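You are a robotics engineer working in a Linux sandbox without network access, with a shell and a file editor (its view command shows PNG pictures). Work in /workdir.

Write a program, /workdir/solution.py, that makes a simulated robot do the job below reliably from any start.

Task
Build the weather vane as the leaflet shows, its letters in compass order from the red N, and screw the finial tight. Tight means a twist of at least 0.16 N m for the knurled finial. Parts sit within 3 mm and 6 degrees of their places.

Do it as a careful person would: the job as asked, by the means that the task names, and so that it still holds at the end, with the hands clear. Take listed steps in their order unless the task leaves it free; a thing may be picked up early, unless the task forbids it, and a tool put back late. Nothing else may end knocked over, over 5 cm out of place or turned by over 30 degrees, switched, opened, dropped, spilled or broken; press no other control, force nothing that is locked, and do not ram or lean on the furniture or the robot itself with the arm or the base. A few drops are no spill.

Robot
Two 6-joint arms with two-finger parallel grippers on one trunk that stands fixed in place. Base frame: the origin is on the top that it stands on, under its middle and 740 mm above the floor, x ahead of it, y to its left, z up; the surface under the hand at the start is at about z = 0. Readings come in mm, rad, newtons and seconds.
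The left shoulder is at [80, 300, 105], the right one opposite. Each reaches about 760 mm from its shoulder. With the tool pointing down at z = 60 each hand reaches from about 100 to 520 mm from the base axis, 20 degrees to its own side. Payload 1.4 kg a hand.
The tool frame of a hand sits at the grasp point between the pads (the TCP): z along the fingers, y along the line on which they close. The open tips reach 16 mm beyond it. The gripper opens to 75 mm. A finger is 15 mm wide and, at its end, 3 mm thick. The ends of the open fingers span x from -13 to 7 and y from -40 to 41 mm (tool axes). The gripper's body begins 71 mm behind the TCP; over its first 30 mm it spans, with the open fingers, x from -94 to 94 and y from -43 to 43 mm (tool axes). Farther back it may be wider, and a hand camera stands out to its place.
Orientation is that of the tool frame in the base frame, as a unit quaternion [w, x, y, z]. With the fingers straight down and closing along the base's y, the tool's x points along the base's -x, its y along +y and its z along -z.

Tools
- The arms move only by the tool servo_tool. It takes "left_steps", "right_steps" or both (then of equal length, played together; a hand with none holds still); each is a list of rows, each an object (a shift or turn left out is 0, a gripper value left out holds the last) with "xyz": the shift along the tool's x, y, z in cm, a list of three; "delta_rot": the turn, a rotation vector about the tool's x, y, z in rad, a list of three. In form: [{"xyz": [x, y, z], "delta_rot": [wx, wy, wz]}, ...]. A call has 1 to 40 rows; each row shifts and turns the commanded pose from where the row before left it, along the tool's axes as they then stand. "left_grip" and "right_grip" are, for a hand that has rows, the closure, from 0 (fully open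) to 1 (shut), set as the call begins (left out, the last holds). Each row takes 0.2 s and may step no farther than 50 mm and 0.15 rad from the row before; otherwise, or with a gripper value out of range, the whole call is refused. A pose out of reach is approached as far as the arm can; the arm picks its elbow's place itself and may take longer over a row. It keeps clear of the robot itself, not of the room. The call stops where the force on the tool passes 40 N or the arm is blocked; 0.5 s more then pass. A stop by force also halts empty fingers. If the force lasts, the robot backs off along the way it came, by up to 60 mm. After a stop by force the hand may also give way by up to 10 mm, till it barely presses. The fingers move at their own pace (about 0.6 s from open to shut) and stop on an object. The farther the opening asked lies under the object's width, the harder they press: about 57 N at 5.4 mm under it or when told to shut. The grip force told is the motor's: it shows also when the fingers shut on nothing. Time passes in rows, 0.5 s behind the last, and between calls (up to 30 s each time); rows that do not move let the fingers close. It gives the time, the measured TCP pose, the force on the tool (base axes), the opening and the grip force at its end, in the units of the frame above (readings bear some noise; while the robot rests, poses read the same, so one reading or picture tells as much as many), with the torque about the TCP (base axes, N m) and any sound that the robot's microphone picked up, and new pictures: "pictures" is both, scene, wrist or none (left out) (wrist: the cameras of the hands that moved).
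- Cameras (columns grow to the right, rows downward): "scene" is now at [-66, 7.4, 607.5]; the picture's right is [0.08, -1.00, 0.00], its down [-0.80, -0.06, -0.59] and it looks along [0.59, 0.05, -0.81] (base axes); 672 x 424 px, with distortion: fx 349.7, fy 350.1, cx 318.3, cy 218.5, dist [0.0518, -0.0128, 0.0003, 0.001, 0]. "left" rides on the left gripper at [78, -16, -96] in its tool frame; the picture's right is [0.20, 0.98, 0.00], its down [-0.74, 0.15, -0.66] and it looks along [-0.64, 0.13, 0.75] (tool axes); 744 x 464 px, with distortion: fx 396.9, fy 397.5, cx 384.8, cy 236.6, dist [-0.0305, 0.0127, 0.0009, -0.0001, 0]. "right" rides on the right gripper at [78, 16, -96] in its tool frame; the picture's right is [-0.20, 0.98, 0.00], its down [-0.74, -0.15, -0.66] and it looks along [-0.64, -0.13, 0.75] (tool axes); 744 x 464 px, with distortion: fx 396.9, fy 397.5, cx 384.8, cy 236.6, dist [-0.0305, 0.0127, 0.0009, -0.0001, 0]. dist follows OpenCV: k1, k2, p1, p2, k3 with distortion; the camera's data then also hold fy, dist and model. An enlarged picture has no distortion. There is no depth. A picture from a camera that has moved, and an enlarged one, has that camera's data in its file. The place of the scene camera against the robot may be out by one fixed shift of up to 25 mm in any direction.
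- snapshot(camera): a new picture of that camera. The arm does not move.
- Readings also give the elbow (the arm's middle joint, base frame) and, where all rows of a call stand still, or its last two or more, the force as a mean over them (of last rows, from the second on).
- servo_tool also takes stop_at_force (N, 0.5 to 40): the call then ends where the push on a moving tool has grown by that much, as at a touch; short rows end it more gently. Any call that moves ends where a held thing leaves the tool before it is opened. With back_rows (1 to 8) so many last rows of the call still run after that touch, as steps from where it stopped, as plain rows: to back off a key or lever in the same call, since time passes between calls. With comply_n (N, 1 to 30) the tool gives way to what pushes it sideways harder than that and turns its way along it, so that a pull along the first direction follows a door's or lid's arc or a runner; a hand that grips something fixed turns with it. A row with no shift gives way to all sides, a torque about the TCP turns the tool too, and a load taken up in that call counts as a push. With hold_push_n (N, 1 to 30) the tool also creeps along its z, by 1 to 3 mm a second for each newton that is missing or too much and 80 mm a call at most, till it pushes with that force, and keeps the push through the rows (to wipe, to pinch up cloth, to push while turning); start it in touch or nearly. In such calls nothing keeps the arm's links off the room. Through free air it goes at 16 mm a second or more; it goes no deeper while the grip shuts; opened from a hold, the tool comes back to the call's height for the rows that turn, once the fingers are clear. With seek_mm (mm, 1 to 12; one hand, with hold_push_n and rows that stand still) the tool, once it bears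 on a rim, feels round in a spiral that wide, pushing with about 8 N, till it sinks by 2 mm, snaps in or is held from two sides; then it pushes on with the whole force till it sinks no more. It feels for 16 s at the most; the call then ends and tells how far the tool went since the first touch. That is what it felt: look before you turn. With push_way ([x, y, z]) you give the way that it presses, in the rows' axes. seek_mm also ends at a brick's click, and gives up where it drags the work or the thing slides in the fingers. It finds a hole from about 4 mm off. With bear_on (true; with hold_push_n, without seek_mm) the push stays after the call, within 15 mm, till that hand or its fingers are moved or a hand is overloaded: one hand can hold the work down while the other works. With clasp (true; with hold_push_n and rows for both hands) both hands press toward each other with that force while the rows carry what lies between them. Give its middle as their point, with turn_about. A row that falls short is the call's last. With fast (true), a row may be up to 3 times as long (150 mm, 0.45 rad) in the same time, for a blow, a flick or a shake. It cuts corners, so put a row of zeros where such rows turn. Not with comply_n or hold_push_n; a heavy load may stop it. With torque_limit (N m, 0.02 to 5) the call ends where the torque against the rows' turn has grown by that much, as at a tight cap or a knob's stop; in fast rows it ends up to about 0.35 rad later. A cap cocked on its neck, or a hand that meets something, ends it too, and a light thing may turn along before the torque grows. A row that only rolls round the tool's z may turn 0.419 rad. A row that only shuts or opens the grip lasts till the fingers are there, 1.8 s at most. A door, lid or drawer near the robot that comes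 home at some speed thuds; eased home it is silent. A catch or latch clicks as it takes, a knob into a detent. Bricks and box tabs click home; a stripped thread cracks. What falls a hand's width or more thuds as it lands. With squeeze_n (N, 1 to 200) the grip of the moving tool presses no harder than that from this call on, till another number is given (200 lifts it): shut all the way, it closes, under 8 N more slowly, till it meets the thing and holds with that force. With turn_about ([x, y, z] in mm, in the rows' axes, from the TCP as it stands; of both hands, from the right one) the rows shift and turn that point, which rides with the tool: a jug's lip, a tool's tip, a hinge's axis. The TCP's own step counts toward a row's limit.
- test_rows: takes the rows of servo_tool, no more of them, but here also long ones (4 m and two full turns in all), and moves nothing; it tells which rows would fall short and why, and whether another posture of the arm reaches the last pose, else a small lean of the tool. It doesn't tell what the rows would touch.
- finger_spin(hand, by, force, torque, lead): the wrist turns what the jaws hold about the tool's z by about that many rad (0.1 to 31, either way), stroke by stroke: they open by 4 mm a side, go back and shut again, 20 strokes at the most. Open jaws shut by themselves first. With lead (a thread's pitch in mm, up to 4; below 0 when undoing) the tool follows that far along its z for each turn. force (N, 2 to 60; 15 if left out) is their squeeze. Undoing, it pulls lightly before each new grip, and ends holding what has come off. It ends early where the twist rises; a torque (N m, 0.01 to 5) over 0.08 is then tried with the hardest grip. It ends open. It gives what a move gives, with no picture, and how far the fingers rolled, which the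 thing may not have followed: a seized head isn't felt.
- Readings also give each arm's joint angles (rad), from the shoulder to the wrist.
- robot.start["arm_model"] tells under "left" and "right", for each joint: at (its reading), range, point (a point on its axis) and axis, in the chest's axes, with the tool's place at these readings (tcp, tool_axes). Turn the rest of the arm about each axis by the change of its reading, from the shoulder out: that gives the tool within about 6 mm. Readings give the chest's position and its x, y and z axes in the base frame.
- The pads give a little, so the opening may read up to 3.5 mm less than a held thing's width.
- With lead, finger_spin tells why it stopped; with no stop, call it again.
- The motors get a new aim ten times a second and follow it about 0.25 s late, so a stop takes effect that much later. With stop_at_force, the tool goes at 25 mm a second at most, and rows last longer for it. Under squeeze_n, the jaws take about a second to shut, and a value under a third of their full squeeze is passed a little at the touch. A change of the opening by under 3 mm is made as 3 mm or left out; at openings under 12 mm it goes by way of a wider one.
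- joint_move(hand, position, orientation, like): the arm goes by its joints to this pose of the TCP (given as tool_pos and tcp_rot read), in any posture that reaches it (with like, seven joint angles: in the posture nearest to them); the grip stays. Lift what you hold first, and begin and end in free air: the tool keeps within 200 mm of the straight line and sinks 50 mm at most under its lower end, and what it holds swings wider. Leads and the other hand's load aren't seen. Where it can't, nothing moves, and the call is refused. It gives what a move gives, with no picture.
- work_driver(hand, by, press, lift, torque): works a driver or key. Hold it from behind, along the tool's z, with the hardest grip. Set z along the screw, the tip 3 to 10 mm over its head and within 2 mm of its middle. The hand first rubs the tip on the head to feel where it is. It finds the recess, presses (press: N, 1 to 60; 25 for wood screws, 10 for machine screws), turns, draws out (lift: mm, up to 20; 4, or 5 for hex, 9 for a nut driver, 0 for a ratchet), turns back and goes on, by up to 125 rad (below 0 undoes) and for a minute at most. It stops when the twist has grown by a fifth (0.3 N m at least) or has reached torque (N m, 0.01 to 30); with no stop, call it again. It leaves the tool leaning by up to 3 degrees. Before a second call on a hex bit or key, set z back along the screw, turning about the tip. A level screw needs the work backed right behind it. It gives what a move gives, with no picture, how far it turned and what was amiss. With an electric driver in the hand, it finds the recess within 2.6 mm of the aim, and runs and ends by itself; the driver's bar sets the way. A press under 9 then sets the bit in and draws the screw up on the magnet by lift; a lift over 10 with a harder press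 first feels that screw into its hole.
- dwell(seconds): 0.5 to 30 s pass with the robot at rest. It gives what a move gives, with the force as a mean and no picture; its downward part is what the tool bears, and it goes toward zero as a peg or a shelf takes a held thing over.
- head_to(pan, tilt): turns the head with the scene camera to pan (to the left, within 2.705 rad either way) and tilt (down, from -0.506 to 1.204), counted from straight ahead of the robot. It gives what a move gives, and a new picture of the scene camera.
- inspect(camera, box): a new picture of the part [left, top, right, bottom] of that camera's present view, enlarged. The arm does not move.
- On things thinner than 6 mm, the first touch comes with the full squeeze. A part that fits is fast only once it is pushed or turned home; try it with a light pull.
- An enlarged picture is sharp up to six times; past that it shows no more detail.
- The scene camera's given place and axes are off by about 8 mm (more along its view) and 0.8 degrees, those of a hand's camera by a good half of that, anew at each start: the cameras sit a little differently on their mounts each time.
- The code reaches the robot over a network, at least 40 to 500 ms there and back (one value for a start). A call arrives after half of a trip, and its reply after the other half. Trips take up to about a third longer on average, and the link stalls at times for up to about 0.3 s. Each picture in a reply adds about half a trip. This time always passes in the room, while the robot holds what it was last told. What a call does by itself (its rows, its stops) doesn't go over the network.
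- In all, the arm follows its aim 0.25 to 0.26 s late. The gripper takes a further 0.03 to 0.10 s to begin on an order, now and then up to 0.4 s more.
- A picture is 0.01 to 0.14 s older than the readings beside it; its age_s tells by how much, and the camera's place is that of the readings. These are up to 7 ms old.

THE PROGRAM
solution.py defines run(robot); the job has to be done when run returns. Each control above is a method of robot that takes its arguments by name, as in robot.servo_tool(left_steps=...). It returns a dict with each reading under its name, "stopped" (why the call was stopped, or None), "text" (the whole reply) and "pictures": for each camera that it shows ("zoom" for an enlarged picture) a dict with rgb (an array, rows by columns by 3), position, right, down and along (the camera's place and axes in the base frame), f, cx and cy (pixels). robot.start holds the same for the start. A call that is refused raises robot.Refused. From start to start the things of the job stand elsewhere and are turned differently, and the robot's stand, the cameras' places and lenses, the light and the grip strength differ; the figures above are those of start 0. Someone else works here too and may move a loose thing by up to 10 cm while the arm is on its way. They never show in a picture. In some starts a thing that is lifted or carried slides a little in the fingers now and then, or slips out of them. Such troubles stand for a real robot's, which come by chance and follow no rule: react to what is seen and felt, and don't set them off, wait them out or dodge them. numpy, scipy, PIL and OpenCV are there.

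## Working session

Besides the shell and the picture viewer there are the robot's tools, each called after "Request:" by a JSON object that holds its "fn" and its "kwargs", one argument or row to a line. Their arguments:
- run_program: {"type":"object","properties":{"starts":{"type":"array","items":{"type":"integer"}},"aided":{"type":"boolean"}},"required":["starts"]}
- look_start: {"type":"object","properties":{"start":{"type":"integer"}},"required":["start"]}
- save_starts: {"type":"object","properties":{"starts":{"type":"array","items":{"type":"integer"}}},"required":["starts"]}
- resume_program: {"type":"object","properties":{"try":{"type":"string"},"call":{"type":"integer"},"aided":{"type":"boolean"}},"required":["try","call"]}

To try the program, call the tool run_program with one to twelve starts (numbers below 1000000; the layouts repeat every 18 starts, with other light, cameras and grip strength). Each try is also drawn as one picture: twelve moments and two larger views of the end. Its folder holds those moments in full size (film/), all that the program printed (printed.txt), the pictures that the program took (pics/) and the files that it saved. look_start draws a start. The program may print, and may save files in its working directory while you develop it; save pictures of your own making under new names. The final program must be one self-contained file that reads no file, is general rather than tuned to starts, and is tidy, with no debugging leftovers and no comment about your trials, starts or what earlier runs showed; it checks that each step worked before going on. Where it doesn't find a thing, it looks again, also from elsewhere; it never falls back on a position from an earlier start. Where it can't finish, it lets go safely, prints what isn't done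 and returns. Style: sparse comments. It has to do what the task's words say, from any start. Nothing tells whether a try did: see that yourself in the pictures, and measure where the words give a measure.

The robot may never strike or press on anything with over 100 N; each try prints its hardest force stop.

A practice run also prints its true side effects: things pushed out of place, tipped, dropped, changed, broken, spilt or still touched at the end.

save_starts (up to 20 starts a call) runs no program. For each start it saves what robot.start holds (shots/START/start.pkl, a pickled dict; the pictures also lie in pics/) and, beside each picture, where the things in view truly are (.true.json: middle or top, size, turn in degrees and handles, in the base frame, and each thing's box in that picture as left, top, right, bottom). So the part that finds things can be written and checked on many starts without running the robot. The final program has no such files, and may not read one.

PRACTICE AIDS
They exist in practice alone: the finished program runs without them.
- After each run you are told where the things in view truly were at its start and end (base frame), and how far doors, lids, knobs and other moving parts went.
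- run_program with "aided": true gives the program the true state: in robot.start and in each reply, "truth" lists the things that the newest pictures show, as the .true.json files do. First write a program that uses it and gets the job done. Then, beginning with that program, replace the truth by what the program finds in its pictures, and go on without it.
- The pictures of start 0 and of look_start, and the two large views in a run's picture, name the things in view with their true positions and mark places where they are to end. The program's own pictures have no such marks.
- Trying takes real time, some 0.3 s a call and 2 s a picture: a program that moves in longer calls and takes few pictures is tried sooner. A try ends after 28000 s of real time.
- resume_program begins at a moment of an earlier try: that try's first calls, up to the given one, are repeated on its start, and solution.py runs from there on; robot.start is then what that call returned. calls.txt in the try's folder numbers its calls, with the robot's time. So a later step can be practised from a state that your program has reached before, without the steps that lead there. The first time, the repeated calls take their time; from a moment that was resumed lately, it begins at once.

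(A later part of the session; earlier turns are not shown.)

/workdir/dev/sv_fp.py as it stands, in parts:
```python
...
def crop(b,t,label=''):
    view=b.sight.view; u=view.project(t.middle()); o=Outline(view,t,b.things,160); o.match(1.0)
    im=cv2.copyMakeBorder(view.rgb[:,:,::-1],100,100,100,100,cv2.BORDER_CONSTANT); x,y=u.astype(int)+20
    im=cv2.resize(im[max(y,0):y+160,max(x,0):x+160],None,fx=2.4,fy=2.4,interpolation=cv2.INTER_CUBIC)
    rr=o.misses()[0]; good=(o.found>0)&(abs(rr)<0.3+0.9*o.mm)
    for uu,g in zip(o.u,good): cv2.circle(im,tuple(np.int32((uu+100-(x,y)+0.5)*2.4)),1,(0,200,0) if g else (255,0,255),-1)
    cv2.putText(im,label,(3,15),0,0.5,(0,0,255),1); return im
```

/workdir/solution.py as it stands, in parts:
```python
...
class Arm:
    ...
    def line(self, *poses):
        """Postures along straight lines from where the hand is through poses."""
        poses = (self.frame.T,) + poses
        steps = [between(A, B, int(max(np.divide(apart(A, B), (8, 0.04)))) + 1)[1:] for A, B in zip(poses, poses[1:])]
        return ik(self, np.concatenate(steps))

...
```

Request:
{"fn": "run_program", "kwargs": {
  "starts": [1000,1001,1002,1003,1004,1005]
}}

```text
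start 1000: the program ran to its end; ended at 2354 s after 1402 calls; force stops 0; side effects: none; picture: runs/053_start1000/film.png
truly, at the start (base frame, mm): weather vane foot middle [195.0, 18.0, 126.0], turned 118.0 degrees; long sleeve middle [349.0, 51.0, 25.0], turned -91.0 degrees; four-way hub middle [142.0, 181.0, 11.0], turned -23.0 degrees; north letter middle [362.0, 229.0, 44.0], turned 98.0 degrees; east letter middle [235.0, 210.0, 44.0], turned 99.0 degrees; south letter middle [425.0, 238.0, 44.0], turned 99.0 degrees; west letter middle [298.0, 219.0, 44.0], turned 99.0 degrees; long sleeve middle [489.0, -141.0, 25.0], turned 58.0 degrees; three-way hub middle [394.0, -478.0, 11.0], turned -72.0 degrees; wind cup middle [187.0, -233.0, 9.0], turned -120.0 degrees; wind cup middle [345.0, -69.0, 9.0], turned 150.0 degrees; wind cup middle [470.0, -88.0, 9.0], turned -59.0 degrees; brass sleeve middle [314.0, -15.0, 20.0], turned -158.0 degrees; copper fish pointer middle [625.0, -311.0, 23.0], turned 3.0 degrees; knurled finial middle [181.0, -146.0, 14.0], turned 112.0 degrees; wind cup rack middle [473.0, -294.0, 22.0], turned -101.0 degrees
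truly, at the end (base frame, mm): weather vane foot middle [195.0, 18.0, 126.0], turned 117.0 degrees; long sleeve middle [195.0, 18.0, 127.0], turned -137.0 degrees; four-way hub middle [195.0, 18.0, 91.0], turned 65.0 degrees; north letter middle [221.0, 73.0, 114.0], turned 65.0 degrees; east letter middle [250.0, -7.0, 114.0], turned -25.0 degrees; south letter middle [169.0, -37.0, 114.0], turned -115.0 degrees; west letter middle [140.0, 44.0, 114.0], turned 155.0 degrees; long sleeve middle [195.0, 18.0, 55.0], turned 175.0 degrees; three-way hub middle [196.0, 14.0, 163.0], turned -89.0 degrees; wind cup middle [247.0, 43.0, 178.0], turned 31.0 degrees; wind cup middle [149.0, 50.0, 178.0], turned 151.0 degrees; wind cup middle [192.0, -39.0, 178.0], turned -89.0 degrees; brass sleeve middle [196.0, 18.0, 194.0], turned -123.0 degrees; copper fish pointer middle [195.0, 11.0, 227.0], turned 89.0 degrees; knurled finial middle [195.0, 18.0, 263.0], turned 163.0 degrees
The weather vane is built and its finial is tight.

start 1001: the program ran to its end; ended at 2447 s after 1461 calls; force stops 0; side effects: none; picture: runs/053_start1001/film.png
truly, at the start (base frame, mm): weather vane foot middle [354.0, 37.0, 126.0], turned -95.0 degrees; long sleeve middle [115.0, -74.0, 25.0], turned -60.0 degrees; four-way hub middle [393.0, 170.0, 11.0], turned -56.0 degrees; north letter middle [390.0, 318.0, 44.0], turned 83.0 degrees; east letter middle [263.0, 333.0, 44.0], turned 83.0 degrees; south letter middle [454.0, 310.0, 44.0], turned 83.0 degrees; west letter middle [327.0, 325.0, 44.0], turned 83.0 degrees; long sleeve middle [367.0, 432.0, 25.0], turned -153.0 degrees; three-way hub middle [249.0, 180.0, 11.0], turned 12.0 degrees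; wind cup middle [392.0, -327.0, 9.0], turned 158.0 degrees; wind cup middle [468.0, -86.0, 9.0], turned -151.0 degrees; wind cup middle [579.0, -168.0, 9.0], turned 83.0 degrees; brass sleeve middle [460.0, -32.0, 20.0], turned 51.0 degrees; copper fish pointer middle [309.0, -103.0, 16.0], turned -19.0 degrees; knurled finial middle [535.0, -18.0, 14.0], turned -72.0 degrees; letter rack middle [356.0, 302.0, 16.0], turned 83.0 degrees
truly, at the end (base frame, mm): weather vane foot middle [354.0, 37.0, 126.0], turned -95.0 degrees; long sleeve middle [354.0, 38.0, 55.0], turned -35.0 degrees; four-way hub middle [354.0, 37.0, 91.0], turned 141.0 degrees; north letter middle [316.0, -10.0, 114.0], turned -129.0 degrees; east letter middle [307.0, 75.0, 114.0], turned 141.0 degrees; south letter middle [392.0, 84.0, 114.0], turned 51.0 degrees; west letter middle [401.0, -1.0, 114.0], turned -39.0 degrees; long sleeve middle [355.0, 37.0, 127.0], turned -165.0 degrees; three-way hub middle [357.0, 35.0, 163.0], turned -45.0 degrees; wind cup middle [391.0, -6.0, 178.0], turned -45.0 degrees; wind cup middle [374.0, 91.0, 178.0], turned 75.0 degrees; wind cup middle [298.0, 28.0, 178.0], turned -165.0 degrees; brass sleeve middle [354.0, 37.0, 194.0], turned 21.0 degrees; copper fish pointer middle [351.0, 44.0, 227.0], turned -59.0 degrees; knurled finial middle [354.0, 37.0, 263.0], turned -90.0 degrees
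The weather vane is built and its finial is tight.

start 1002: the program ran to its end; ended at 2134 s after 1396 calls; force stops 0; side effects: none; picture: runs/053_start1002/film.png
truly, at the start (base frame, mm): weather vane foot middle [184.0, 117.0, 126.0], turned 6.0 degrees; long sleeve middle [337.0, 116.0, 25.0], turned 99.0 degrees; four-way hub middle [170.0, 352.0, 11.0], turned 165.0 degrees; north letter middle [419.0, 403.0, 44.0], turned 108.0 degrees; east letter middle [298.0, 362.0, 44.0], turned 108.0 degrees; south letter middle [480.0, 423.0, 44.0], turned 108.0 degrees; west letter middle [359.0, 382.0, 44.0], turned 108.0 degrees; long sleeve middle [588.0, 77.0, 25.0], turned 47.0 degrees; three-way hub middle [608.0, -61.0, 11.0], turned -81.0 degrees; wind cup middle [492.0, -191.0, 23.0], turned 70.0 degrees; wind cup middle [537.0, 41.0, 9.0], turned 149.0 degrees; wind cup middle [312.0, -35.0, 9.0], turned 133.0 degrees; brass sleeve middle [378.0, 65.0, 20.0], turned 180.0 degrees; copper fish pointer middle [330.0, -111.0, 16.0], turned -179.0 degrees; knurled finial middle [138.0, -114.0, 14.0], turned 3.0 degrees; letter rack middle [395.0, 374.0, 16.0], turned 108.0 degrees
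truly, at the end (base frame, mm): weather vane foot middle [184.0, 117.0, 126.0], turned 5.0 degrees; long sleeve middle [184.0, 118.0, 127.0], turned 100.0 degrees; four-way hub middle [184.0, 118.0, 91.0], turned 150.0 degrees; north letter middle [154.0, 65.0, 114.0], turned -120.0 degrees; east letter middle [132.0, 148.0, 114.0], turned 150.0 degrees; south letter middle [214.0, 170.0, 114.0], turned 60.0 degrees; west letter middle [236.0, 87.0, 114.0], turned -30.0 degrees; long sleeve middle [183.0, 117.0, 55.0], turned 176.0 degrees; three-way hub middle [181.0, 115.0, 163.0], turned -148.0 degrees; wind cup middle [133.0, 91.0, 178.0], turned -148.0 degrees; wind cup middle [187.0, 174.0, 178.0], turned 92.0 degrees; wind cup middle [232.0, 86.0, 178.0], turned -28.0 degrees; brass sleeve middle [184.0, 117.0, 194.0], turned -170.0 degrees; copper fish pointer middle [188.0, 123.0, 227.0], turned -129.0 degrees; knurled finial middle [184.0, 117.0, 263.0], turned -40.0 degrees; amber gift box middle [180.0, -950.0, 11.0], turned -10.0 degrees
The weather vane is built and its finial is tight.

start 1003: the program ran to its end; ended at 2239 s after 1603 calls; force stops 0; side effects: none; picture: runs/053_start1003/film.png
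truly, at the start (base frame, mm): weather vane foot middle [305.0, 104.0, 126.0], turned 108.0 degrees; long sleeve middle [421.0, 115.0, 25.0], turned -39.0 degrees; four-way hub middle [147.0, 38.0, 11.0], turned 10.0 degrees; north letter middle [341.0, 309.0, 44.0], turned 77.0 degrees; east letter middle [216.0, 337.0, 44.0], turned 77.0 degrees; south letter middle [403.0, 294.0, 44.0], turned 77.0 degrees; west letter middle [279.0, 323.0, 44.0], turned 77.0 degrees; three-way hub middle [228.0, -394.0, 11.0], turned 180.0 degrees; wind cup middle [205.0, -152.0, 9.0], turned 26.0 degrees; wind cup middle [200.0, -275.0, 11.0], turned -33.0 degrees; wind cup middle [339.0, -349.0, 9.0], turned -13.0 degrees; brass sleeve middle [512.0, -89.0, 20.0], turned 6.0 degrees; copper fish pointer middle [401.0, -219.0, 26.0], turned 90.0 degrees; knurled finial middle [529.0, 62.0, 14.0], turned -40.0 degrees; letter rack middle [305.0, 297.0, 16.0], turned 77.0 degrees; wind cup rack middle [331.0, -220.0, 22.0], turned -89.0 degrees
truly, at the end (base frame, mm): weather vane foot middle [305.0, 104.0, 126.0], turned 108.0 degrees; long sleeve middle [305.0, 103.0, 55.0], turned -43.0 degrees; four-way hub middle [305.0, 104.0, 91.0], turned 158.0 degrees; north letter middle [282.0, 48.0, 114.0], turned -112.0 degrees; east letter middle [249.0, 127.0, 114.0], turned 158.0 degrees; south letter middle [328.0, 160.0, 114.0], turned 68.0 degrees; west letter middle [361.0, 81.0, 114.0], turned -22.0 degrees; long sleeve middle [306.0, 104.0, 127.0], turned -84.0 degrees; three-way hub middle [306.0, 108.0, 163.0], turned 78.0 degrees; wind cup middle [343.0, 62.0, 178.0], turned -42.0 degrees; wind cup middle [249.0, 92.0, 178.0], turned -162.0 degrees; wind cup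 middle [323.0, 158.0, 178.0], turned 78.0 degrees; brass sleeve middle [305.0, 104.0, 194.0], turned -13.0 degrees; copper fish pointer middle [310.0, 109.0, 227.0], turned -135.0 degrees; knurled finial middle [305.0, 104.0, 263.0], turned -56.0 degrees
The weather vane is built and its finial is tight.

start 1004: the program ran to its end; ended at 2360 s after 1284 calls; force stops 0; side effects: none; picture: runs/053_start1004/film.png
truly, at the start (base frame, mm): weather vane foot middle [250.0, -113.0, 126.0], turned 75.0 degrees; long sleeve middle [185.0, -229.0, 25.0], turned -18.0 degrees; four-way hub middle [386.0, -111.0, 11.0], turned 17.0 degrees; north letter middle [309.0, 190.0, 44.0], turned 71.0 degrees; east letter middle [188.0, 230.0, 44.0], turned 72.0 degrees; south letter middle [370.0, 169.0, 44.0], turned 72.0 degrees; west letter middle [248.0, 210.0, 44.0], turned 72.0 degrees; long sleeve middle [318.0, 62.0, 25.0], turned -63.0 degrees; three-way hub middle [525.0, -169.0, 11.0], turned 36.0 degrees; wind cup middle [204.0, -371.0, 9.0], turned 155.0 degrees; wind cup middle [537.0, -502.0, 9.0], turned -34.0 degrees; wind cup middle [610.0, -298.0, 9.0], turned 34.0 degrees; brass sleeve middle [370.0, -185.0, 20.0], turned 174.0 degrees; copper fish pointer middle [326.0, -491.0, 16.0], turned 179.0 degrees; knurled finial middle [395.0, -29.0, 14.0], turned -162.0 degrees; wind cup rack middle [395.0, -390.0, 22.0], turned -90.0 degrees
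truly, at the end (base frame, mm): weather vane foot middle [250.0, -113.0, 126.0], turned 75.0 degrees; long sleeve middle [250.0, -113.0, 127.0], turned -47.0 degrees; four-way hub middle [250.0, -112.0, 91.0], turned -132.0 degrees; north letter middle [205.0, -72.0, 114.0], turned 138.0 degrees; east letter middle [291.0, -67.0, 114.0], turned 48.0 degrees; south letter middle [296.0, -152.0, 114.0], turned -42.0 degrees; west letter middle [210.0, -157.0, 114.0], turned -132.0 degrees; long sleeve middle [250.0, -113.0, 55.0], turned -145.0 degrees; three-way hub middle [254.0, -113.0, 163.0], turned -5.0 degrees; wind cup middle [213.0, -155.0, 178.0], turned -125.0 degrees; wind cup middle [306.0, -123.0, 178.0], turned -5.0 degrees; wind cup middle [231.0, -59.0, 178.0], turned 115.0 degrees; brass sleeve middle [251.0, -112.0, 194.0], turned 129.0 degrees; copper fish pointer middle [250.0, -105.0, 227.0], turned -89.0 degrees; knurled finial middle [250.0, -113.0, 263.0], turned 135.0 degrees
The weather vane is built and its finial is tight.

start 1005: the program ran to its end; ended at 2508 s after 1891 calls; force stops 0; side effects: none; picture: runs/053_start1005/film.png
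truly, at the start (base frame, mm): weather vane foot middle [547.0, -86.0, 126.0], turned 84.0 degrees; long sleeve middle [369.0, 394.0, 25.0], turned -108.0 degrees; four-way hub middle [350.0, -142.0, 11.0], turned -143.0 degrees; north letter middle [432.0, 245.0, 44.0], turned 97.0 degrees; east letter middle [305.0, 230.0, 44.0], turned 97.0 degrees; south letter middle [496.0, 252.0, 44.0], turned 97.0 degrees; west letter middle [369.0, 237.0, 44.0], turned 97.0 degrees; long sleeve middle [183.0, -67.0, 25.0], turned -102.0 degrees; three-way hub middle [613.0, -288.0, 11.0], turned -61.0 degrees; wind cup middle [185.0, -322.0, 11.0], turned -135.0 degrees; wind cup middle [498.0, -421.0, 9.0], turned -10.0 degrees; wind cup middle [436.0, -306.0, 21.0], turned 120.0 degrees; brass sleeve middle [286.0, 70.0, 20.0], turned 117.0 degrees; copper fish pointer middle [364.0, -83.0, 23.0], turned -127.0 degrees; knurled finial middle [363.0, 74.0, 14.0], turned 50.0 degrees; wind cup rack middle [348.0, -286.0, 22.0], turned -89.0 degrees
truly, at the end (base frame, mm): weather vane foot middle [558.0, -83.0, 126.0], turned 84.0 degrees; long sleeve middle [559.0, -83.0, 127.0], turned 172.0 degrees; four-way hub middle [558.0, -84.0, 91.0], turned 130.0 degrees; north letter middle [519.0, -37.0, 114.0], turned 130.0 degrees; east letter middle [605.0, -45.0, 114.0], turned 40.0 degrees; south letter middle [597.0, -130.0, 114.0], turned -50.0 degrees; west letter middle [512.0, -122.0, 114.0], turned -140.0 degrees; long sleeve middle [559.0, -83.0, 55.0], turned -121.0 degrees; three-way hub middle [554.0, -82.0, 163.0], turned 167.0 degrees; wind cup middle [600.0, -45.0, 178.0], turned 47.0 degrees; wind cup middle [569.0, -139.0, 178.0], turned -73.0 degrees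; wind cup middle [503.0, -65.0, 178.0], turned 167.0 degrees; brass sleeve middle [559.0, -83.0, 194.0], turned 51.0 degrees; copper fish pointer middle [563.0, -78.0, 227.0], turned -135.0 degrees; knurled finial middle [558.0, -83.0, 263.0], turned 177.0 degrees
The weather vane is built and its finial is tight.
```

```bash
cd /workdir && md5sum solution.py bak/final17.py && df -h . | tail -1 && ls runs | tail -7 && for r in runs/053*; do echo "== $r: slips $(grep -c 'held thing left' $r/calls.txt); $(cat $r/printed.txt | tail -2)"; done; echo; grep -h "stopped" runs/053*/calls.txt | cut -d' ' -f4- | sed -E 's/row [0-9]+/row N/' | cut -c1-130 | sort | uniq -c | sort -rn | head; echo; grep -c "held thing left" runs/052*/calls.txt; sed -n 176,182p runs/052_start94/calls.txt | cut -c1-200
```

```text
e1665476ba925f7f47e5a7aca4f67ad7  solution.py
e1665476ba925f7f47e5a7aca4f67ad7  bak/final17.py
/dev/vda        252G   32G   50G  39% /
052_start99
053_start1000
053_start1001
053_start1002
053_start1003
053_start1004
053_start1005
== runs/053_start1000: slips 0; The weather vane is built and its finial is tight.
== runs/053_start1001: slips 0; The weather vane is built and its finial is tight.
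== runs/053_start1002: slips 0; The weather vane is built and its finial is tight.
== runs/053_start1003: slips 0; The weather vane is built and its finial is tight.
== runs/053_start1004: slips 0; The weather vane is built and its finial is tight.
== runs/053_start1005: slips 0; The weather vane is built and its finial is tight.


runs/052_start106/calls.txt:0
runs/052_start107/calls.txt:0
runs/052_start119/calls.txt:0
runs/052_start94/calls.txt:0
runs/052_start96/calls.txt:0
runs/052_start99/calls.txt:0
176 306.2 s servo_tool
177 306.3 s inspect
178 306.5 s inspect
179 309.4 s servo_tool
180 310.1 s joint_move
181 311.1 s servo_tool
182 317.2 s servo_tool
```

View /workdir/runs/053_start1005/film.png

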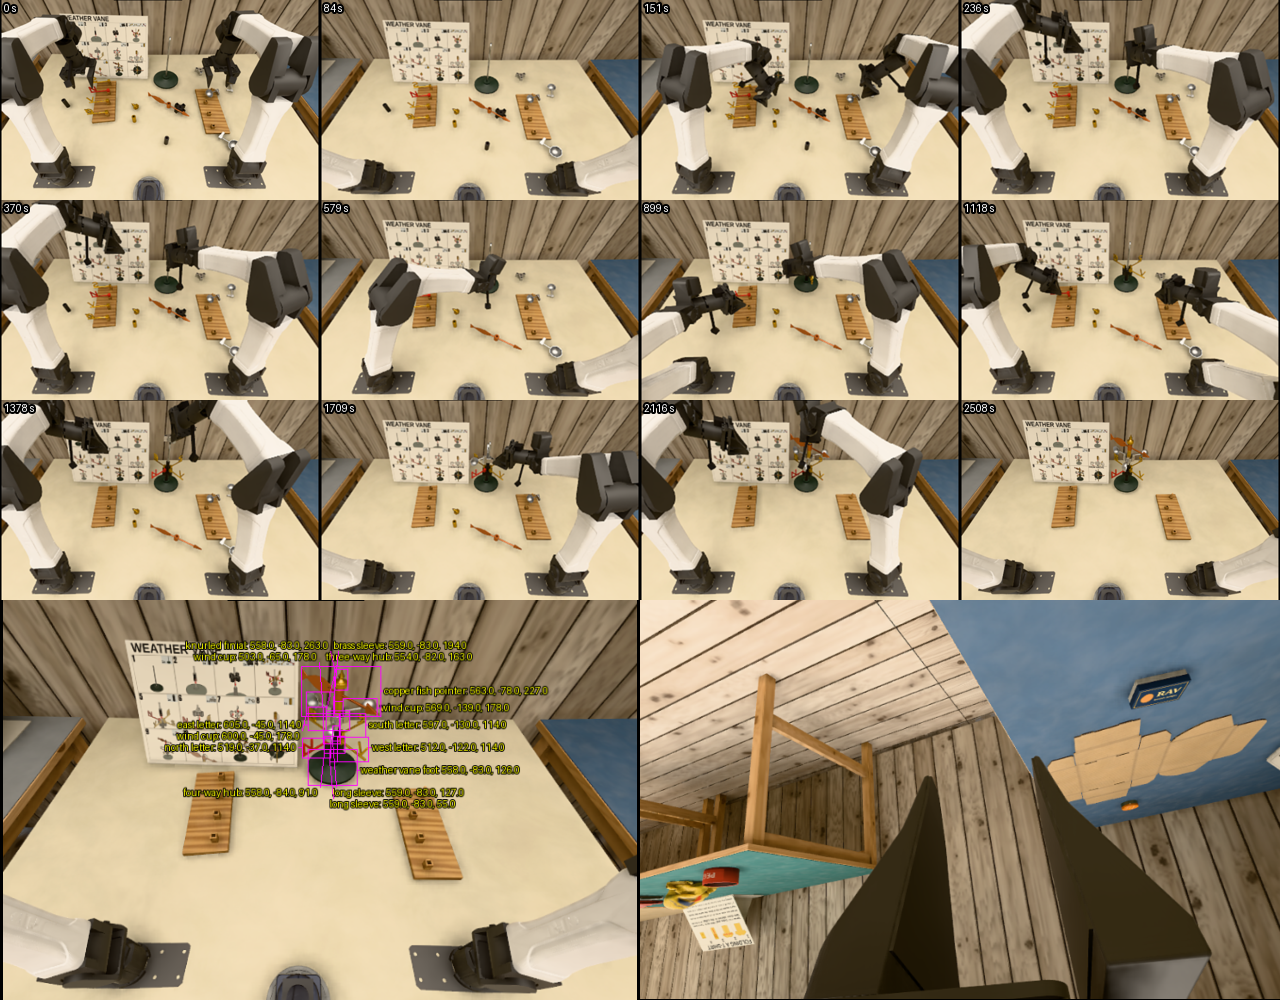

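```bash
cd /workdir && md5sum solution.py bak/final17.py && wc -l solution.py && df -h /workdir | tail -1 && ls -d */ && grep -n "open(\|print(" solution.py | head -30
```

```text
e1665476ba925f7f47e5a7aca4f67ad7  solution.py
e1665476ba925f7f47e5a7aca4f67ad7  bak/final17.py
3088 solution.py
/dev/vda        252G   32G   50G  39% /
__pycache__/
bak/
dev/
pics/
runs/
shots/
src/
start0/
survey/
sv/
sv2/
3075:                    print(f'The {arm.hand} hand is not clear: {trouble}')
3085:        print(f'Stopped: {why}.')
3086:        print('Not fitted:', ', '.join(kind.name for kind in undone.elements()) or 'nothing', '- the finial is', 'tight.' if builder.tight else 'not tight.')
3088:        print('The weather vane is built and its finial is tight.')
```

Request:
{"fn": "run_program", "kwargs": {
  "starts": [1006,1007,1008,1009,1010,1011]
}}

```text
start 1006: the program ran to its end; ended at 4573 s after 2729 calls; force stops 0; side effects: none; picture: runs/054_start1006/film.png
truly, at the start (base frame, mm): weather vane foot middle [139.0, 137.0, 126.0], turned 124.0 degrees; long sleeve middle [327.0, 286.0, 25.0], turned -11.0 degrees; four-way hub middle [209.0, 375.0, 11.0], turned -180.0 degrees; north letter middle [417.0, 479.0, 44.0], turned 98.0 degrees; east letter middle [291.0, 463.0, 44.0], turned 98.0 degrees; south letter middle [481.0, 488.0, 44.0], turned 98.0 degrees; west letter middle [354.0, 471.0, 44.0], turned 98.0 degrees; long sleeve middle [426.0, 225.0, 25.0], turned 53.0 degrees; three-way hub middle [345.0, 161.0, 11.0], turned 107.0 degrees; wind cup middle [289.0, -180.0, 9.0], turned 87.0 degrees; wind cup middle [627.0, -141.0, 11.0], turned -112.0 degrees; wind cup middle [360.0, 99.0, 9.0], turned 172.0 degrees;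 brass sleeve middle [329.0, 3.0, 20.0], turned 133.0 degrees; copper fish pointer middle [581.0, 170.0, 16.0], turned -42.0 degrees; knurled finial middle [508.0, 42.0, 14.0], turned -123.0 degrees; wind cup rack middle [474.0, -118.0, 22.0], turned -73.0 degrees
truly, at the end (base frame, mm): weather vane foot middle [165.0, 128.0, 126.0], turned 150.0 degrees; long sleeve middle [165.0, 128.0, 127.0], turned 25.0 degrees; four-way hub middle [165.0, 128.0, 91.0], turned 49.0 degrees; north letter middle [125.0, 82.0, 114.0], turned -131.0 degrees; east letter middle [120.0, 168.0, 114.0], turned 139.0 degrees; south letter middle [205.0, 173.0, 114.0], turned 49.0 degrees; west letter middle [211.0, 88.0, 114.0], turned -41.0 degrees; long sleeve middle [165.0, 128.0, 55.0], turned 166.0 degrees; three-way hub middle [169.0, 128.0, 163.0], turned -4.0 degrees; wind cup middle [146.0, 182.0, 178.0], turned 116.0 degrees; wind cup middle [221.0, 118.0, 178.0], turned -4.0 degrees; wind cup middle [129.0, 84.0, 178.0], turned -124.0 degrees; brass sleeve middle [165.0, 128.0, 194.0], turned -78.0 degrees; copper fish pointer middle [169.0, 134.0, 227.0], turned -118.0 degrees; knurled finial middle [165.0, 128.0, 263.0], turned -71.0 degrees; amber gift box middle [180.0, -850.0, 11.0], turned -10.0 degrees
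The weather vane is built and its finial is tight.

start 1007: the program ran to its end; ended at 1919 s after 1378 calls; force stops 0; side effects: none; picture: runs/054_start1007/film.png
truly, at the start (base frame, mm): weather vane foot middle [242.0, -8.0, 126.0], turned -97.0 degrees; long sleeve middle [474.0, 109.0, 25.0], turned 74.0 degrees; four-way hub middle [501.0, 26.0, 11.0], turned 83.0 degrees; north letter middle [436.0, 312.0, 44.0], turned 95.0 degrees; east letter middle [308.0, 302.0, 44.0], turned 95.0 degrees; south letter middle [500.0, 317.0, 44.0], turned 95.0 degrees; west letter middle [372.0, 307.0, 44.0], turned 95.0 degrees; long sleeve middle [214.0, 313.0, 25.0], turned -30.0 degrees; three-way hub middle [598.0, -325.0, 11.0], turned 150.0 degrees; wind cup middle [500.0, -174.0, 9.0], turned 111.0 degrees; wind cup middle [256.0, -232.0, 12.0], turned 71.0 degrees; wind cup middle [449.0, -385.0, 9.0], turned -166.0 degrees; brass sleeve middle [230.0, -143.0, 20.0], turned 8.0 degrees; copper fish pointer middle [610.0, -250.0, 14.0], turned 116.0 degrees; knurled finial middle [398.0, 2.0, 14.0], turned 147.0 degrees; letter rack middle [406.0, 290.0, 16.0], turned 95.0 degrees
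truly, at the end (base frame, mm): weather vane foot middle [241.0, -7.0, 126.0], turned -97.0 degrees; long sleeve middle [241.0, -8.0, 55.0], turned 68.0 degrees; four-way hub middle [241.0, -8.0, 91.0], turned 153.0 degrees; north letter middle [187.0, 20.0, 114.0], turned 153.0 degrees; east letter middle [269.0, 46.0, 114.0], turned 63.0 degrees; south letter middle [295.0, -35.0, 114.0], turned -27.0 degrees; west letter middle [214.0, -62.0, 114.0], turned -117.0 degrees; long sleeve middle [241.0, -8.0, 127.0], turned -36.0 degrees; three-way hub middle [241.0, -11.0, 163.0], turned -94.0 degrees; wind cup middle [295.0, 13.0, 178.0], turned 26.0 degrees; wind cup middle [197.0, 29.0, 178.0], turned 146.0 degrees; wind cup middle [232.0, -64.0, 178.0], turned -94.0 degrees; brass sleeve middle [242.0, -7.0, 194.0], turned 19.0 degrees; copper fish pointer middle [249.0, -6.0, 227.0], turned -171.0 degrees; knurled finial middle [241.0, -7.0, 263.0], turned -67.0 degrees
The weather vane is built and its finial is tight.

start 1008: the program ran to its end; ended at 2286 s after 1419 calls; force stops 0; side effects: none; picture: runs/054_start1008/film.png
truly, at the start (base frame, mm): weather vane foot middle [394.0, 93.0, 126.0], turned 110.0 degrees; long sleeve middle [373.0, 213.0, 25.0], turned 117.0 degrees; four-way hub middle [595.0, 72.0, 11.0], turned 19.0 degrees; north letter middle [393.0, 380.0, 44.0], turned 67.0 degrees; east letter middle [275.0, 430.0, 44.0], turned 67.0 degrees; south letter middle [452.0, 356.0, 44.0], turned 67.0 degrees; west letter middle [334.0, 405.0, 44.0], turned 67.0 degrees; long sleeve middle [152.0, 165.0, 25.0], turned -125.0 degrees; three-way hub middle [186.0, 92.0, 11.0], turned -77.0 degrees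; wind cup middle [329.0, -304.0, 9.0], turned -79.0 degrees; wind cup middle [266.0, -49.0, 9.0], turned -25.0 degrees; wind cup middle [476.0, -160.0, 29.0], turned -133.0 degrees; brass sleeve middle [518.0, 103.0, 20.0], turned -14.0 degrees; copper fish pointer middle [524.0, -289.0, 16.0], turned 171.0 degrees; knurled finial middle [109.0, -124.0, 14.0], turned 162.0 degrees; letter rack middle [356.0, 375.0, 16.0], turned 67.0 degrees
truly, at the end (base frame, mm): weather vane foot middle [393.0, 93.0, 126.0], turned 110.0 degrees; long sleeve middle [393.0, 93.0, 55.0], turned 172.0 degrees; four-way hub middle [394.0, 93.0, 91.0], turned 149.0 degrees; north letter middle [362.0, 41.0, 114.0], turned -121.0 degrees; east letter middle [342.0, 124.0, 114.0], turned 149.0 degrees; south letter middle [425.0, 145.0, 114.0], turned 59.0 degrees; west letter middle [445.0, 62.0, 114.0], turned -31.0 degrees; long sleeve middle [393.0, 93.0, 127.0], turned 151.0 degrees; three-way hub middle [389.0, 92.0, 163.0], turned -158.0 degrees; wind cup middle [338.0, 78.0, 178.0], turned -158.0 degrees; wind cup middle [434.0, 54.0, 178.0], turned -38.0 degrees; wind cup middle [407.0, 149.0, 178.0], turned 82.0 degrees; brass sleeve middle [393.0, 93.0, 194.0], turned 12.0 degrees; copper fish pointer middle [386.0, 95.0, 227.0], turned -13.0 degrees; knurled finial middle [393.0, 93.0, 263.0], turned -75.0 degrees
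The weather vane is built and its finial is tight.

start 1009: the program ran to its end; ended at 2002 s after 1290 calls; force stops 0; side effects: none; picture: runs/054_start1009/film.png
truly, at the start (base frame, mm): weather vane foot middle [380.0, 16.0, 126.0], turned -83.0 degrees; long sleeve middle [546.0, -42.0, 25.0], turned -59.0 degrees; four-way hub middle [183.0, 66.0, 11.0], turned 79.0 degrees; north letter middle [383.0, 338.0, 44.0], turned 58.0 degrees; east letter middle [274.0, 406.0, 44.0], turned 58.0 degrees; south letter middle [437.0, 304.0, 44.0], turned 58.0 degrees; west letter middle [328.0, 372.0, 44.0], turned 58.0 degrees; long sleeve middle [610.0, 50.0, 25.0], turned -78.0 degrees; three-way hub middle [330.0, -156.0, 11.0], turned 75.0 degrees; wind cup middle [526.0, -270.0, 23.0], turned 36.0 degrees; wind cup middle [252.0, -292.0, 9.0], turned 91.0 degrees; wind cup middle [371.0, 152.0, 9.0], turned 149.0 degrees; brass sleeve middle [243.0, 32.0, 20.0], turned -160.0 degrees; copper fish pointer middle [501.0, 5.0, 16.0], turned 89.0 degrees; knurled finial middle [260.0, 171.0, 14.0], turned -2.0 degrees; wind cup rack middle [418.0, -266.0, 22.0], turned -91.0 degrees
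truly, at the end (base frame, mm): weather vane foot middle [380.0, 16.0, 126.0], turned -83.0 degrees; long sleeve middle [380.0, 16.0, 55.0], turned -92.0 degrees; four-way hub middle [380.0, 16.0, 91.0], turned -106.0 degrees; north letter middle [397.0, 74.0, 114.0], turned 74.0 degrees; east letter middle [322.0, 32.0, 114.0], turned 164.0 degrees; south letter middle [364.0, -43.0, 114.0], turned -106.0 degrees; west letter middle [439.0, -1.0, 114.0], turned -16.0 degrees; long sleeve middle [380.0, 16.0, 127.0], turned -126.0 degrees; three-way hub middle [377.0, 15.0, 163.0], turned -169.0 degrees; wind cup middle [403.0, 68.0, 178.0], turned 71.0 degrees; wind cup middle [414.0, -31.0, 178.0], turned -49.0 degrees; wind cup middle [324.0, 9.0, 178.0], turned -169.0 degrees; brass sleeve middle [380.0, 16.0, 194.0], turned 165.0 degrees; copper fish pointer middle [387.0, 14.0, 227.0], turned 166.0 degrees; knurled finial middle [380.0, 16.0, 263.0], turned -164.0 degrees
The weather vane is built and its finial is tight.

start 1010: the program ran to its end; ended at 2197 s after 1279 calls; force stops 0; side effects: none; picture: runs/054_start1010/film.png
truly, at the start (base frame, mm): weather vane foot middle [220.0, 79.0, 126.0], turned 122.0 degrees; long sleeve middle [249.0, -65.0, 25.0], turned 91.0 degrees; four-way hub middle [562.0, 59.0, 11.0], turned 18.0 degrees; north letter middle [371.0, 322.0, 44.0], turned 89.0 degrees; east letter middle [243.0, 324.0, 44.0], turned 89.0 degrees; south letter middle [435.0, 321.0, 44.0], turned 89.0 degrees; west letter middle [307.0, 323.0, 44.0], turned 89.0 degrees; long sleeve middle [410.0, 140.0, 25.0], turned -177.0 degrees; three-way hub middle [231.0, -359.0, 11.0], turned -49.0 degrees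; wind cup middle [243.0, -160.0, 9.0], turned 57.0 degrees; wind cup middle [407.0, -31.0, 9.0], turned -142.0 degrees; wind cup middle [360.0, -206.0, 29.0], turned -99.0 degrees; brass sleeve middle [325.0, -49.0, 20.0], turned 81.0 degrees; copper fish pointer middle [525.0, -214.0, 16.0], turned 73.0 degrees; knurled finial middle [376.0, 183.0, 14.0], turned 3.0 degrees; letter rack middle [338.0, 303.0, 16.0], turned 89.0 degrees
truly, at the end (base frame, mm): weather vane foot middle [220.0, 79.0, 126.0], turned 121.0 degrees; long sleeve middle [220.0, 79.0, 55.0], turned -162.0 degrees; four-way hub middle [220.0, 79.0, 91.0], turned -111.0 degrees; north letter middle [164.0, 101.0, 114.0], turned 159.0 degrees; east letter middle [242.0, 135.0, 114.0], turned 69.0 degrees; south letter middle [276.0, 57.0, 114.0], turned -21.0 degrees; west letter middle [198.0, 23.0, 114.0], turned -111.0 degrees; long sleeve middle [220.0, 79.0, 127.0], turned 138.0 degrees; three-way hub middle [216.0, 76.0, 163.0], turned -139.0 degrees; wind cup middle [215.0, 136.0, 178.0], turned 101.0 degrees; wind cup middle [271.0, 55.0, 178.0], turned -19.0 degrees; wind cup middle [173.0, 46.0, 178.0], turned -139.0 degrees; brass sleeve middle [219.0, 79.0, 194.0], turned 125.0 degrees; copper fish pointer middle [213.0, 76.0, 227.0], turned 28.0 degrees; knurled finial middle [220.0, 79.0, 263.0], turned 161.0 degrees
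The weather vane is built and its finial is tight.

start 1011: the program ran to its end; ended at 2332 s after 1667 calls; force stops 0; side effects: none; picture: runs/054_start1011/film.png
truly, at the start (base frame, mm): weather vane foot middle [334.0, 30.0, 126.0], turned -83.0 degrees; long sleeve middle [226.0, 144.0, 25.0], turned -114.0 degrees; four-way hub middle [80.0, 95.0, 11.0], turned -176.0 degrees; north letter middle [305.0, 360.0, 44.0], turned 84.0 degrees; south letter middle [368.0, 353.0, 44.0], turned 84.0 degrees; west letter middle [241.0, 366.0, 44.0], turned 84.0 degrees; long sleeve middle [561.0, 122.0, 25.0], turned -25.0 degrees; three-way hub middle [380.0, 169.0, 11.0], turned -69.0 degrees; wind cup middle [212.0, -249.0, 9.0], turned -136.0 degrees; wind cup middle [192.0, -116.0, 9.0], turned -146.0 degrees; wind cup middle [494.0, -96.0, 9.0], turned 108.0 degrees; brass sleeve middle [295.0, 153.0, 20.0], turned 165.0 degrees; copper fish pointer middle [578.0, -249.0, 16.0], turned 97.0 degrees; knurled finial middle [544.0, 55.0, 14.0], turned 44.0 degrees; wind cup rack middle [380.0, -274.0, 22.0], turned -94.0 degrees; letter rack middle [271.0, 343.0, 16.0], turned 84.0 degrees
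truly, at the end (base frame, mm): weather vane foot middle [334.0, 30.0, 126.0], turned -83.0 degrees; long sleeve middle [334.0, 30.0, 127.0], turned -117.0 degrees; four-way hub middle [334.0, 30.0, 91.0], turned -14.0 degrees; north letter middle [275.0, 45.0, 114.0], turned 166.0 degrees; east letter middle [348.0, 89.0, 114.0], turned 76.0 degrees; south letter middle [392.0, 15.0, 114.0], turned -14.0 degrees; west letter middle [319.0, -29.0, 114.0], turned -104.0 degrees; long sleeve middle [334.0, 30.0, 55.0], turned -38.0 degrees; three-way hub middle [335.0, 34.0, 163.0], turned 64.0 degrees; wind cup middle [277.0, 33.0, 178.0], turned -176.0 degrees; wind cup middle [363.0, 79.0, 178.0], turned 64.0 degrees; wind cup middle [360.0, -20.0, 179.0], turned -56.0 degrees; brass sleeve middle [334.0, 31.0, 194.0], turned -122.0 degrees; copper fish pointer middle [340.0, 33.0, 227.0], turned -160.0 degrees; knurled finial middle [334.0, 30.0, 263.0], turned -81.0 degrees
The weather vane is built and its finial is tight.
```

View /workdir/runs/054_start1006/film.png

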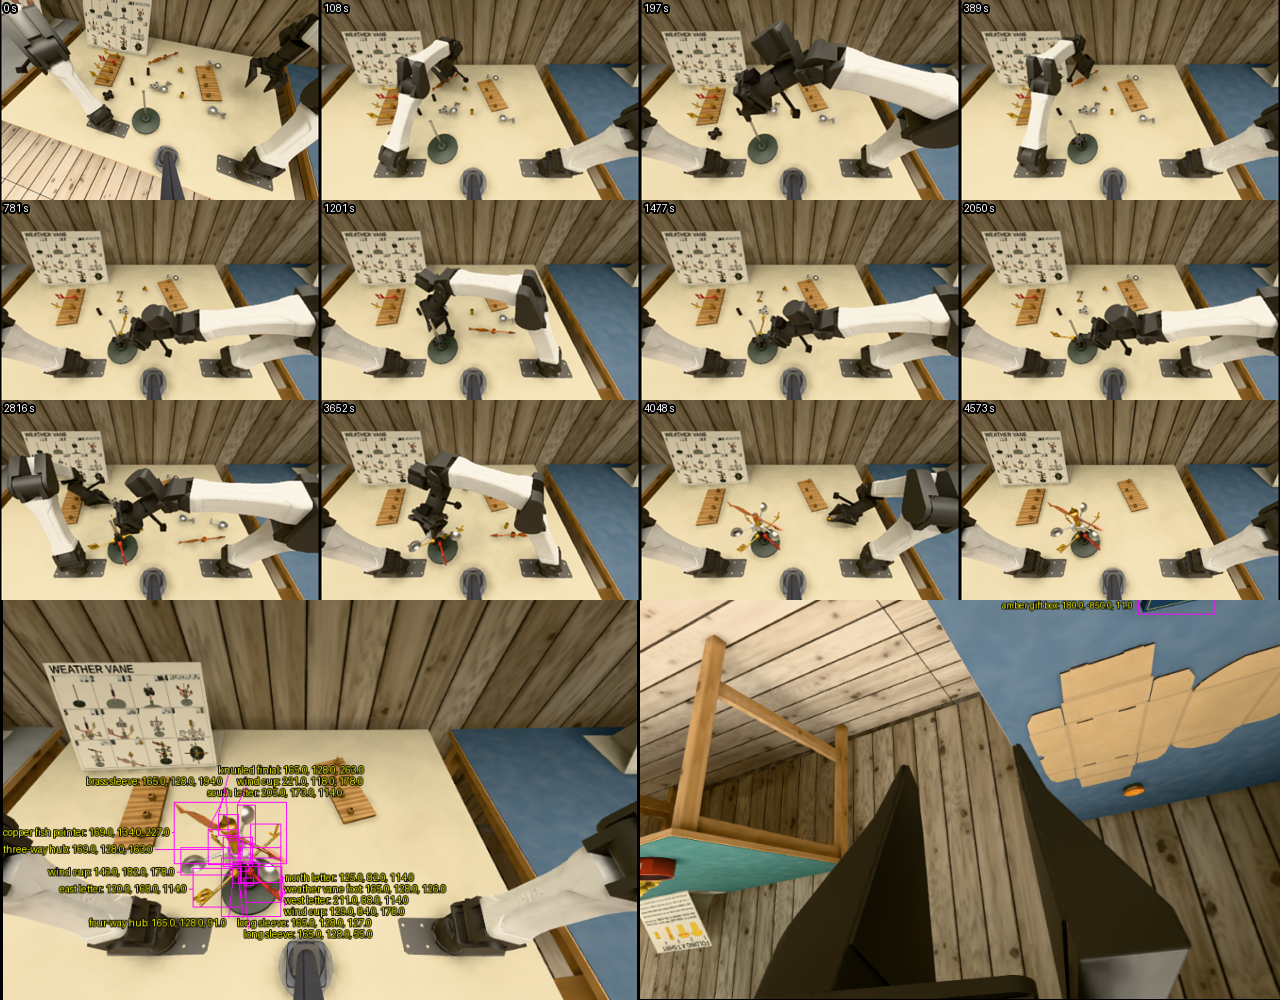

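```bash
cd /workdir && ls runs/054_start1006 | head && cat runs/054_start1006/printed.txt | head && wc -l runs/054_start1006/calls.txt && head -20 runs/054_start1006/calls.txt && ls runs/054_start1006/pics | wc -l && ls runs/054_start1006/pics | grep scene | grep png | wc -l && ls src && wc -l src/* && cat build.sh
```

```text
calls.txt
film
film.png
pics
printed.txt
solution.py
The weather vane is built and its finial is tight.
2729 runs/054_start1006/calls.txt
1 2.8 s servo_tool
2 3.7 s joint_move
3 7.9 s servo_tool
4 9.1 s servo_tool
5 9.3 s inspect
6 10.6 s servo_tool
7 10.7 s inspect
8 16.5 s servo_tool
9 18.7 s servo_tool
10 19.5 s joint_move
11 21.6 s servo_tool
12 22.8 s servo_tool
13 22.9 s inspect
14 24.2 s servo_tool
15 24.4 s inspect
16 29.7 s servo_tool
17 31.1 s head_to
18 31.3 s inspect
19 31.4 s inspect
20 31.6 s inspect
3046
2
a_kin.py
b_solid.py
c_parts.py
d_hand.py
e_fit.py
f_rig.py
g_find.py
h_bench.py
i_plan.py
j_look.py
k_work.py
l_build.py
   175 src/a_kin.py
   119 src/b_solid.py
   170 src/c_parts.py
   195 src/d_hand.py
   267 src/e_fit.py
   292 src/f_rig.py
   349 src/g_find.py
   201 src/h_bench.py
   318 src/i_plan.py
   284 src/j_look.py
   488 src/k_work.py
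   274 src/l_build.py
  3132 total
#!/bin/bash
cd /workdir
if [ "$1" = final ]; then cat src/*.py | grep -v '#dbg$' > solution.py; else cat src/*.py dev/hooks.py "$@" > solution.py; fi
```

```bash
cd /workdir && ls runs/054_start1006/film && python3 - <<'E'
from PIL import Image, ImageDraw
import glob
fs=sorted(glob.glob('runs/054_start1006/film/*.png'))
ims=[Image.open(f).convert('RGB') for f in fs]
print([(f.split('/')[-1],i.size) for f,i in zip(fs,ims)])
sel=[(f,i) for f,i in zip(fs,ims)][1:12]
W=400;H=330
m=Image.new('RGB',(W*4,H*3))
for k,(f,i) in enumerate(sel):
    w,h=i.size
    c=i.crop((int(.25*w),int(.52*h),int(.53*w),int(.89*h))).resize((W,H),Image.LANCZOS)
    d=ImageDraw.Draw(c); d.text((4,4),f.split('/')[-1],fill=(255,0,0))
    for x in range(0,W,50): d.line((x,H-12,x,H),fill=(0,0,255))
    m.paste(c,((k%4)*W,(k//4)*H))
m.save('/tmp/foot1006.png')
E
md5sum solution.py runs/054_start1006/solution.py runs/053_start1000/solution.py
```

```text
00_0s.png
01_108s.png
02_197s.png
03_389s.png
04_781s.png
05_1201s.png
06_1477s.png
07_2050s.png
08_2816s.png
09_3652s.png
10_4048s.png
11_4573s.png
[('00_0s.png', (640, 400)), ('01_108s.png', (640, 400)), ('02_197s.png', (640, 400)), ('03_389s.png', (640, 400)), ('04_781s.png', (640, 400)), ('05_1201s.png', (640, 400)), ('06_1477s.png', (640, 400)), ('07_2050s.png', (640, 400)), ('08_2816s.png', (640, 400)), ('09_3652s.png', (640, 400)), ('10_4048s.png', (640, 400)), ('11_4573s.png', (640, 400))]
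e1665476ba925f7f47e5a7aca4f67ad7  solution.py
e1665476ba925f7f47e5a7aca4f67ad7  runs/054_start1006/solution.py
e1665476ba925f7f47e5a7aca4f67ad7  runs/053_start1000/solution.py
```

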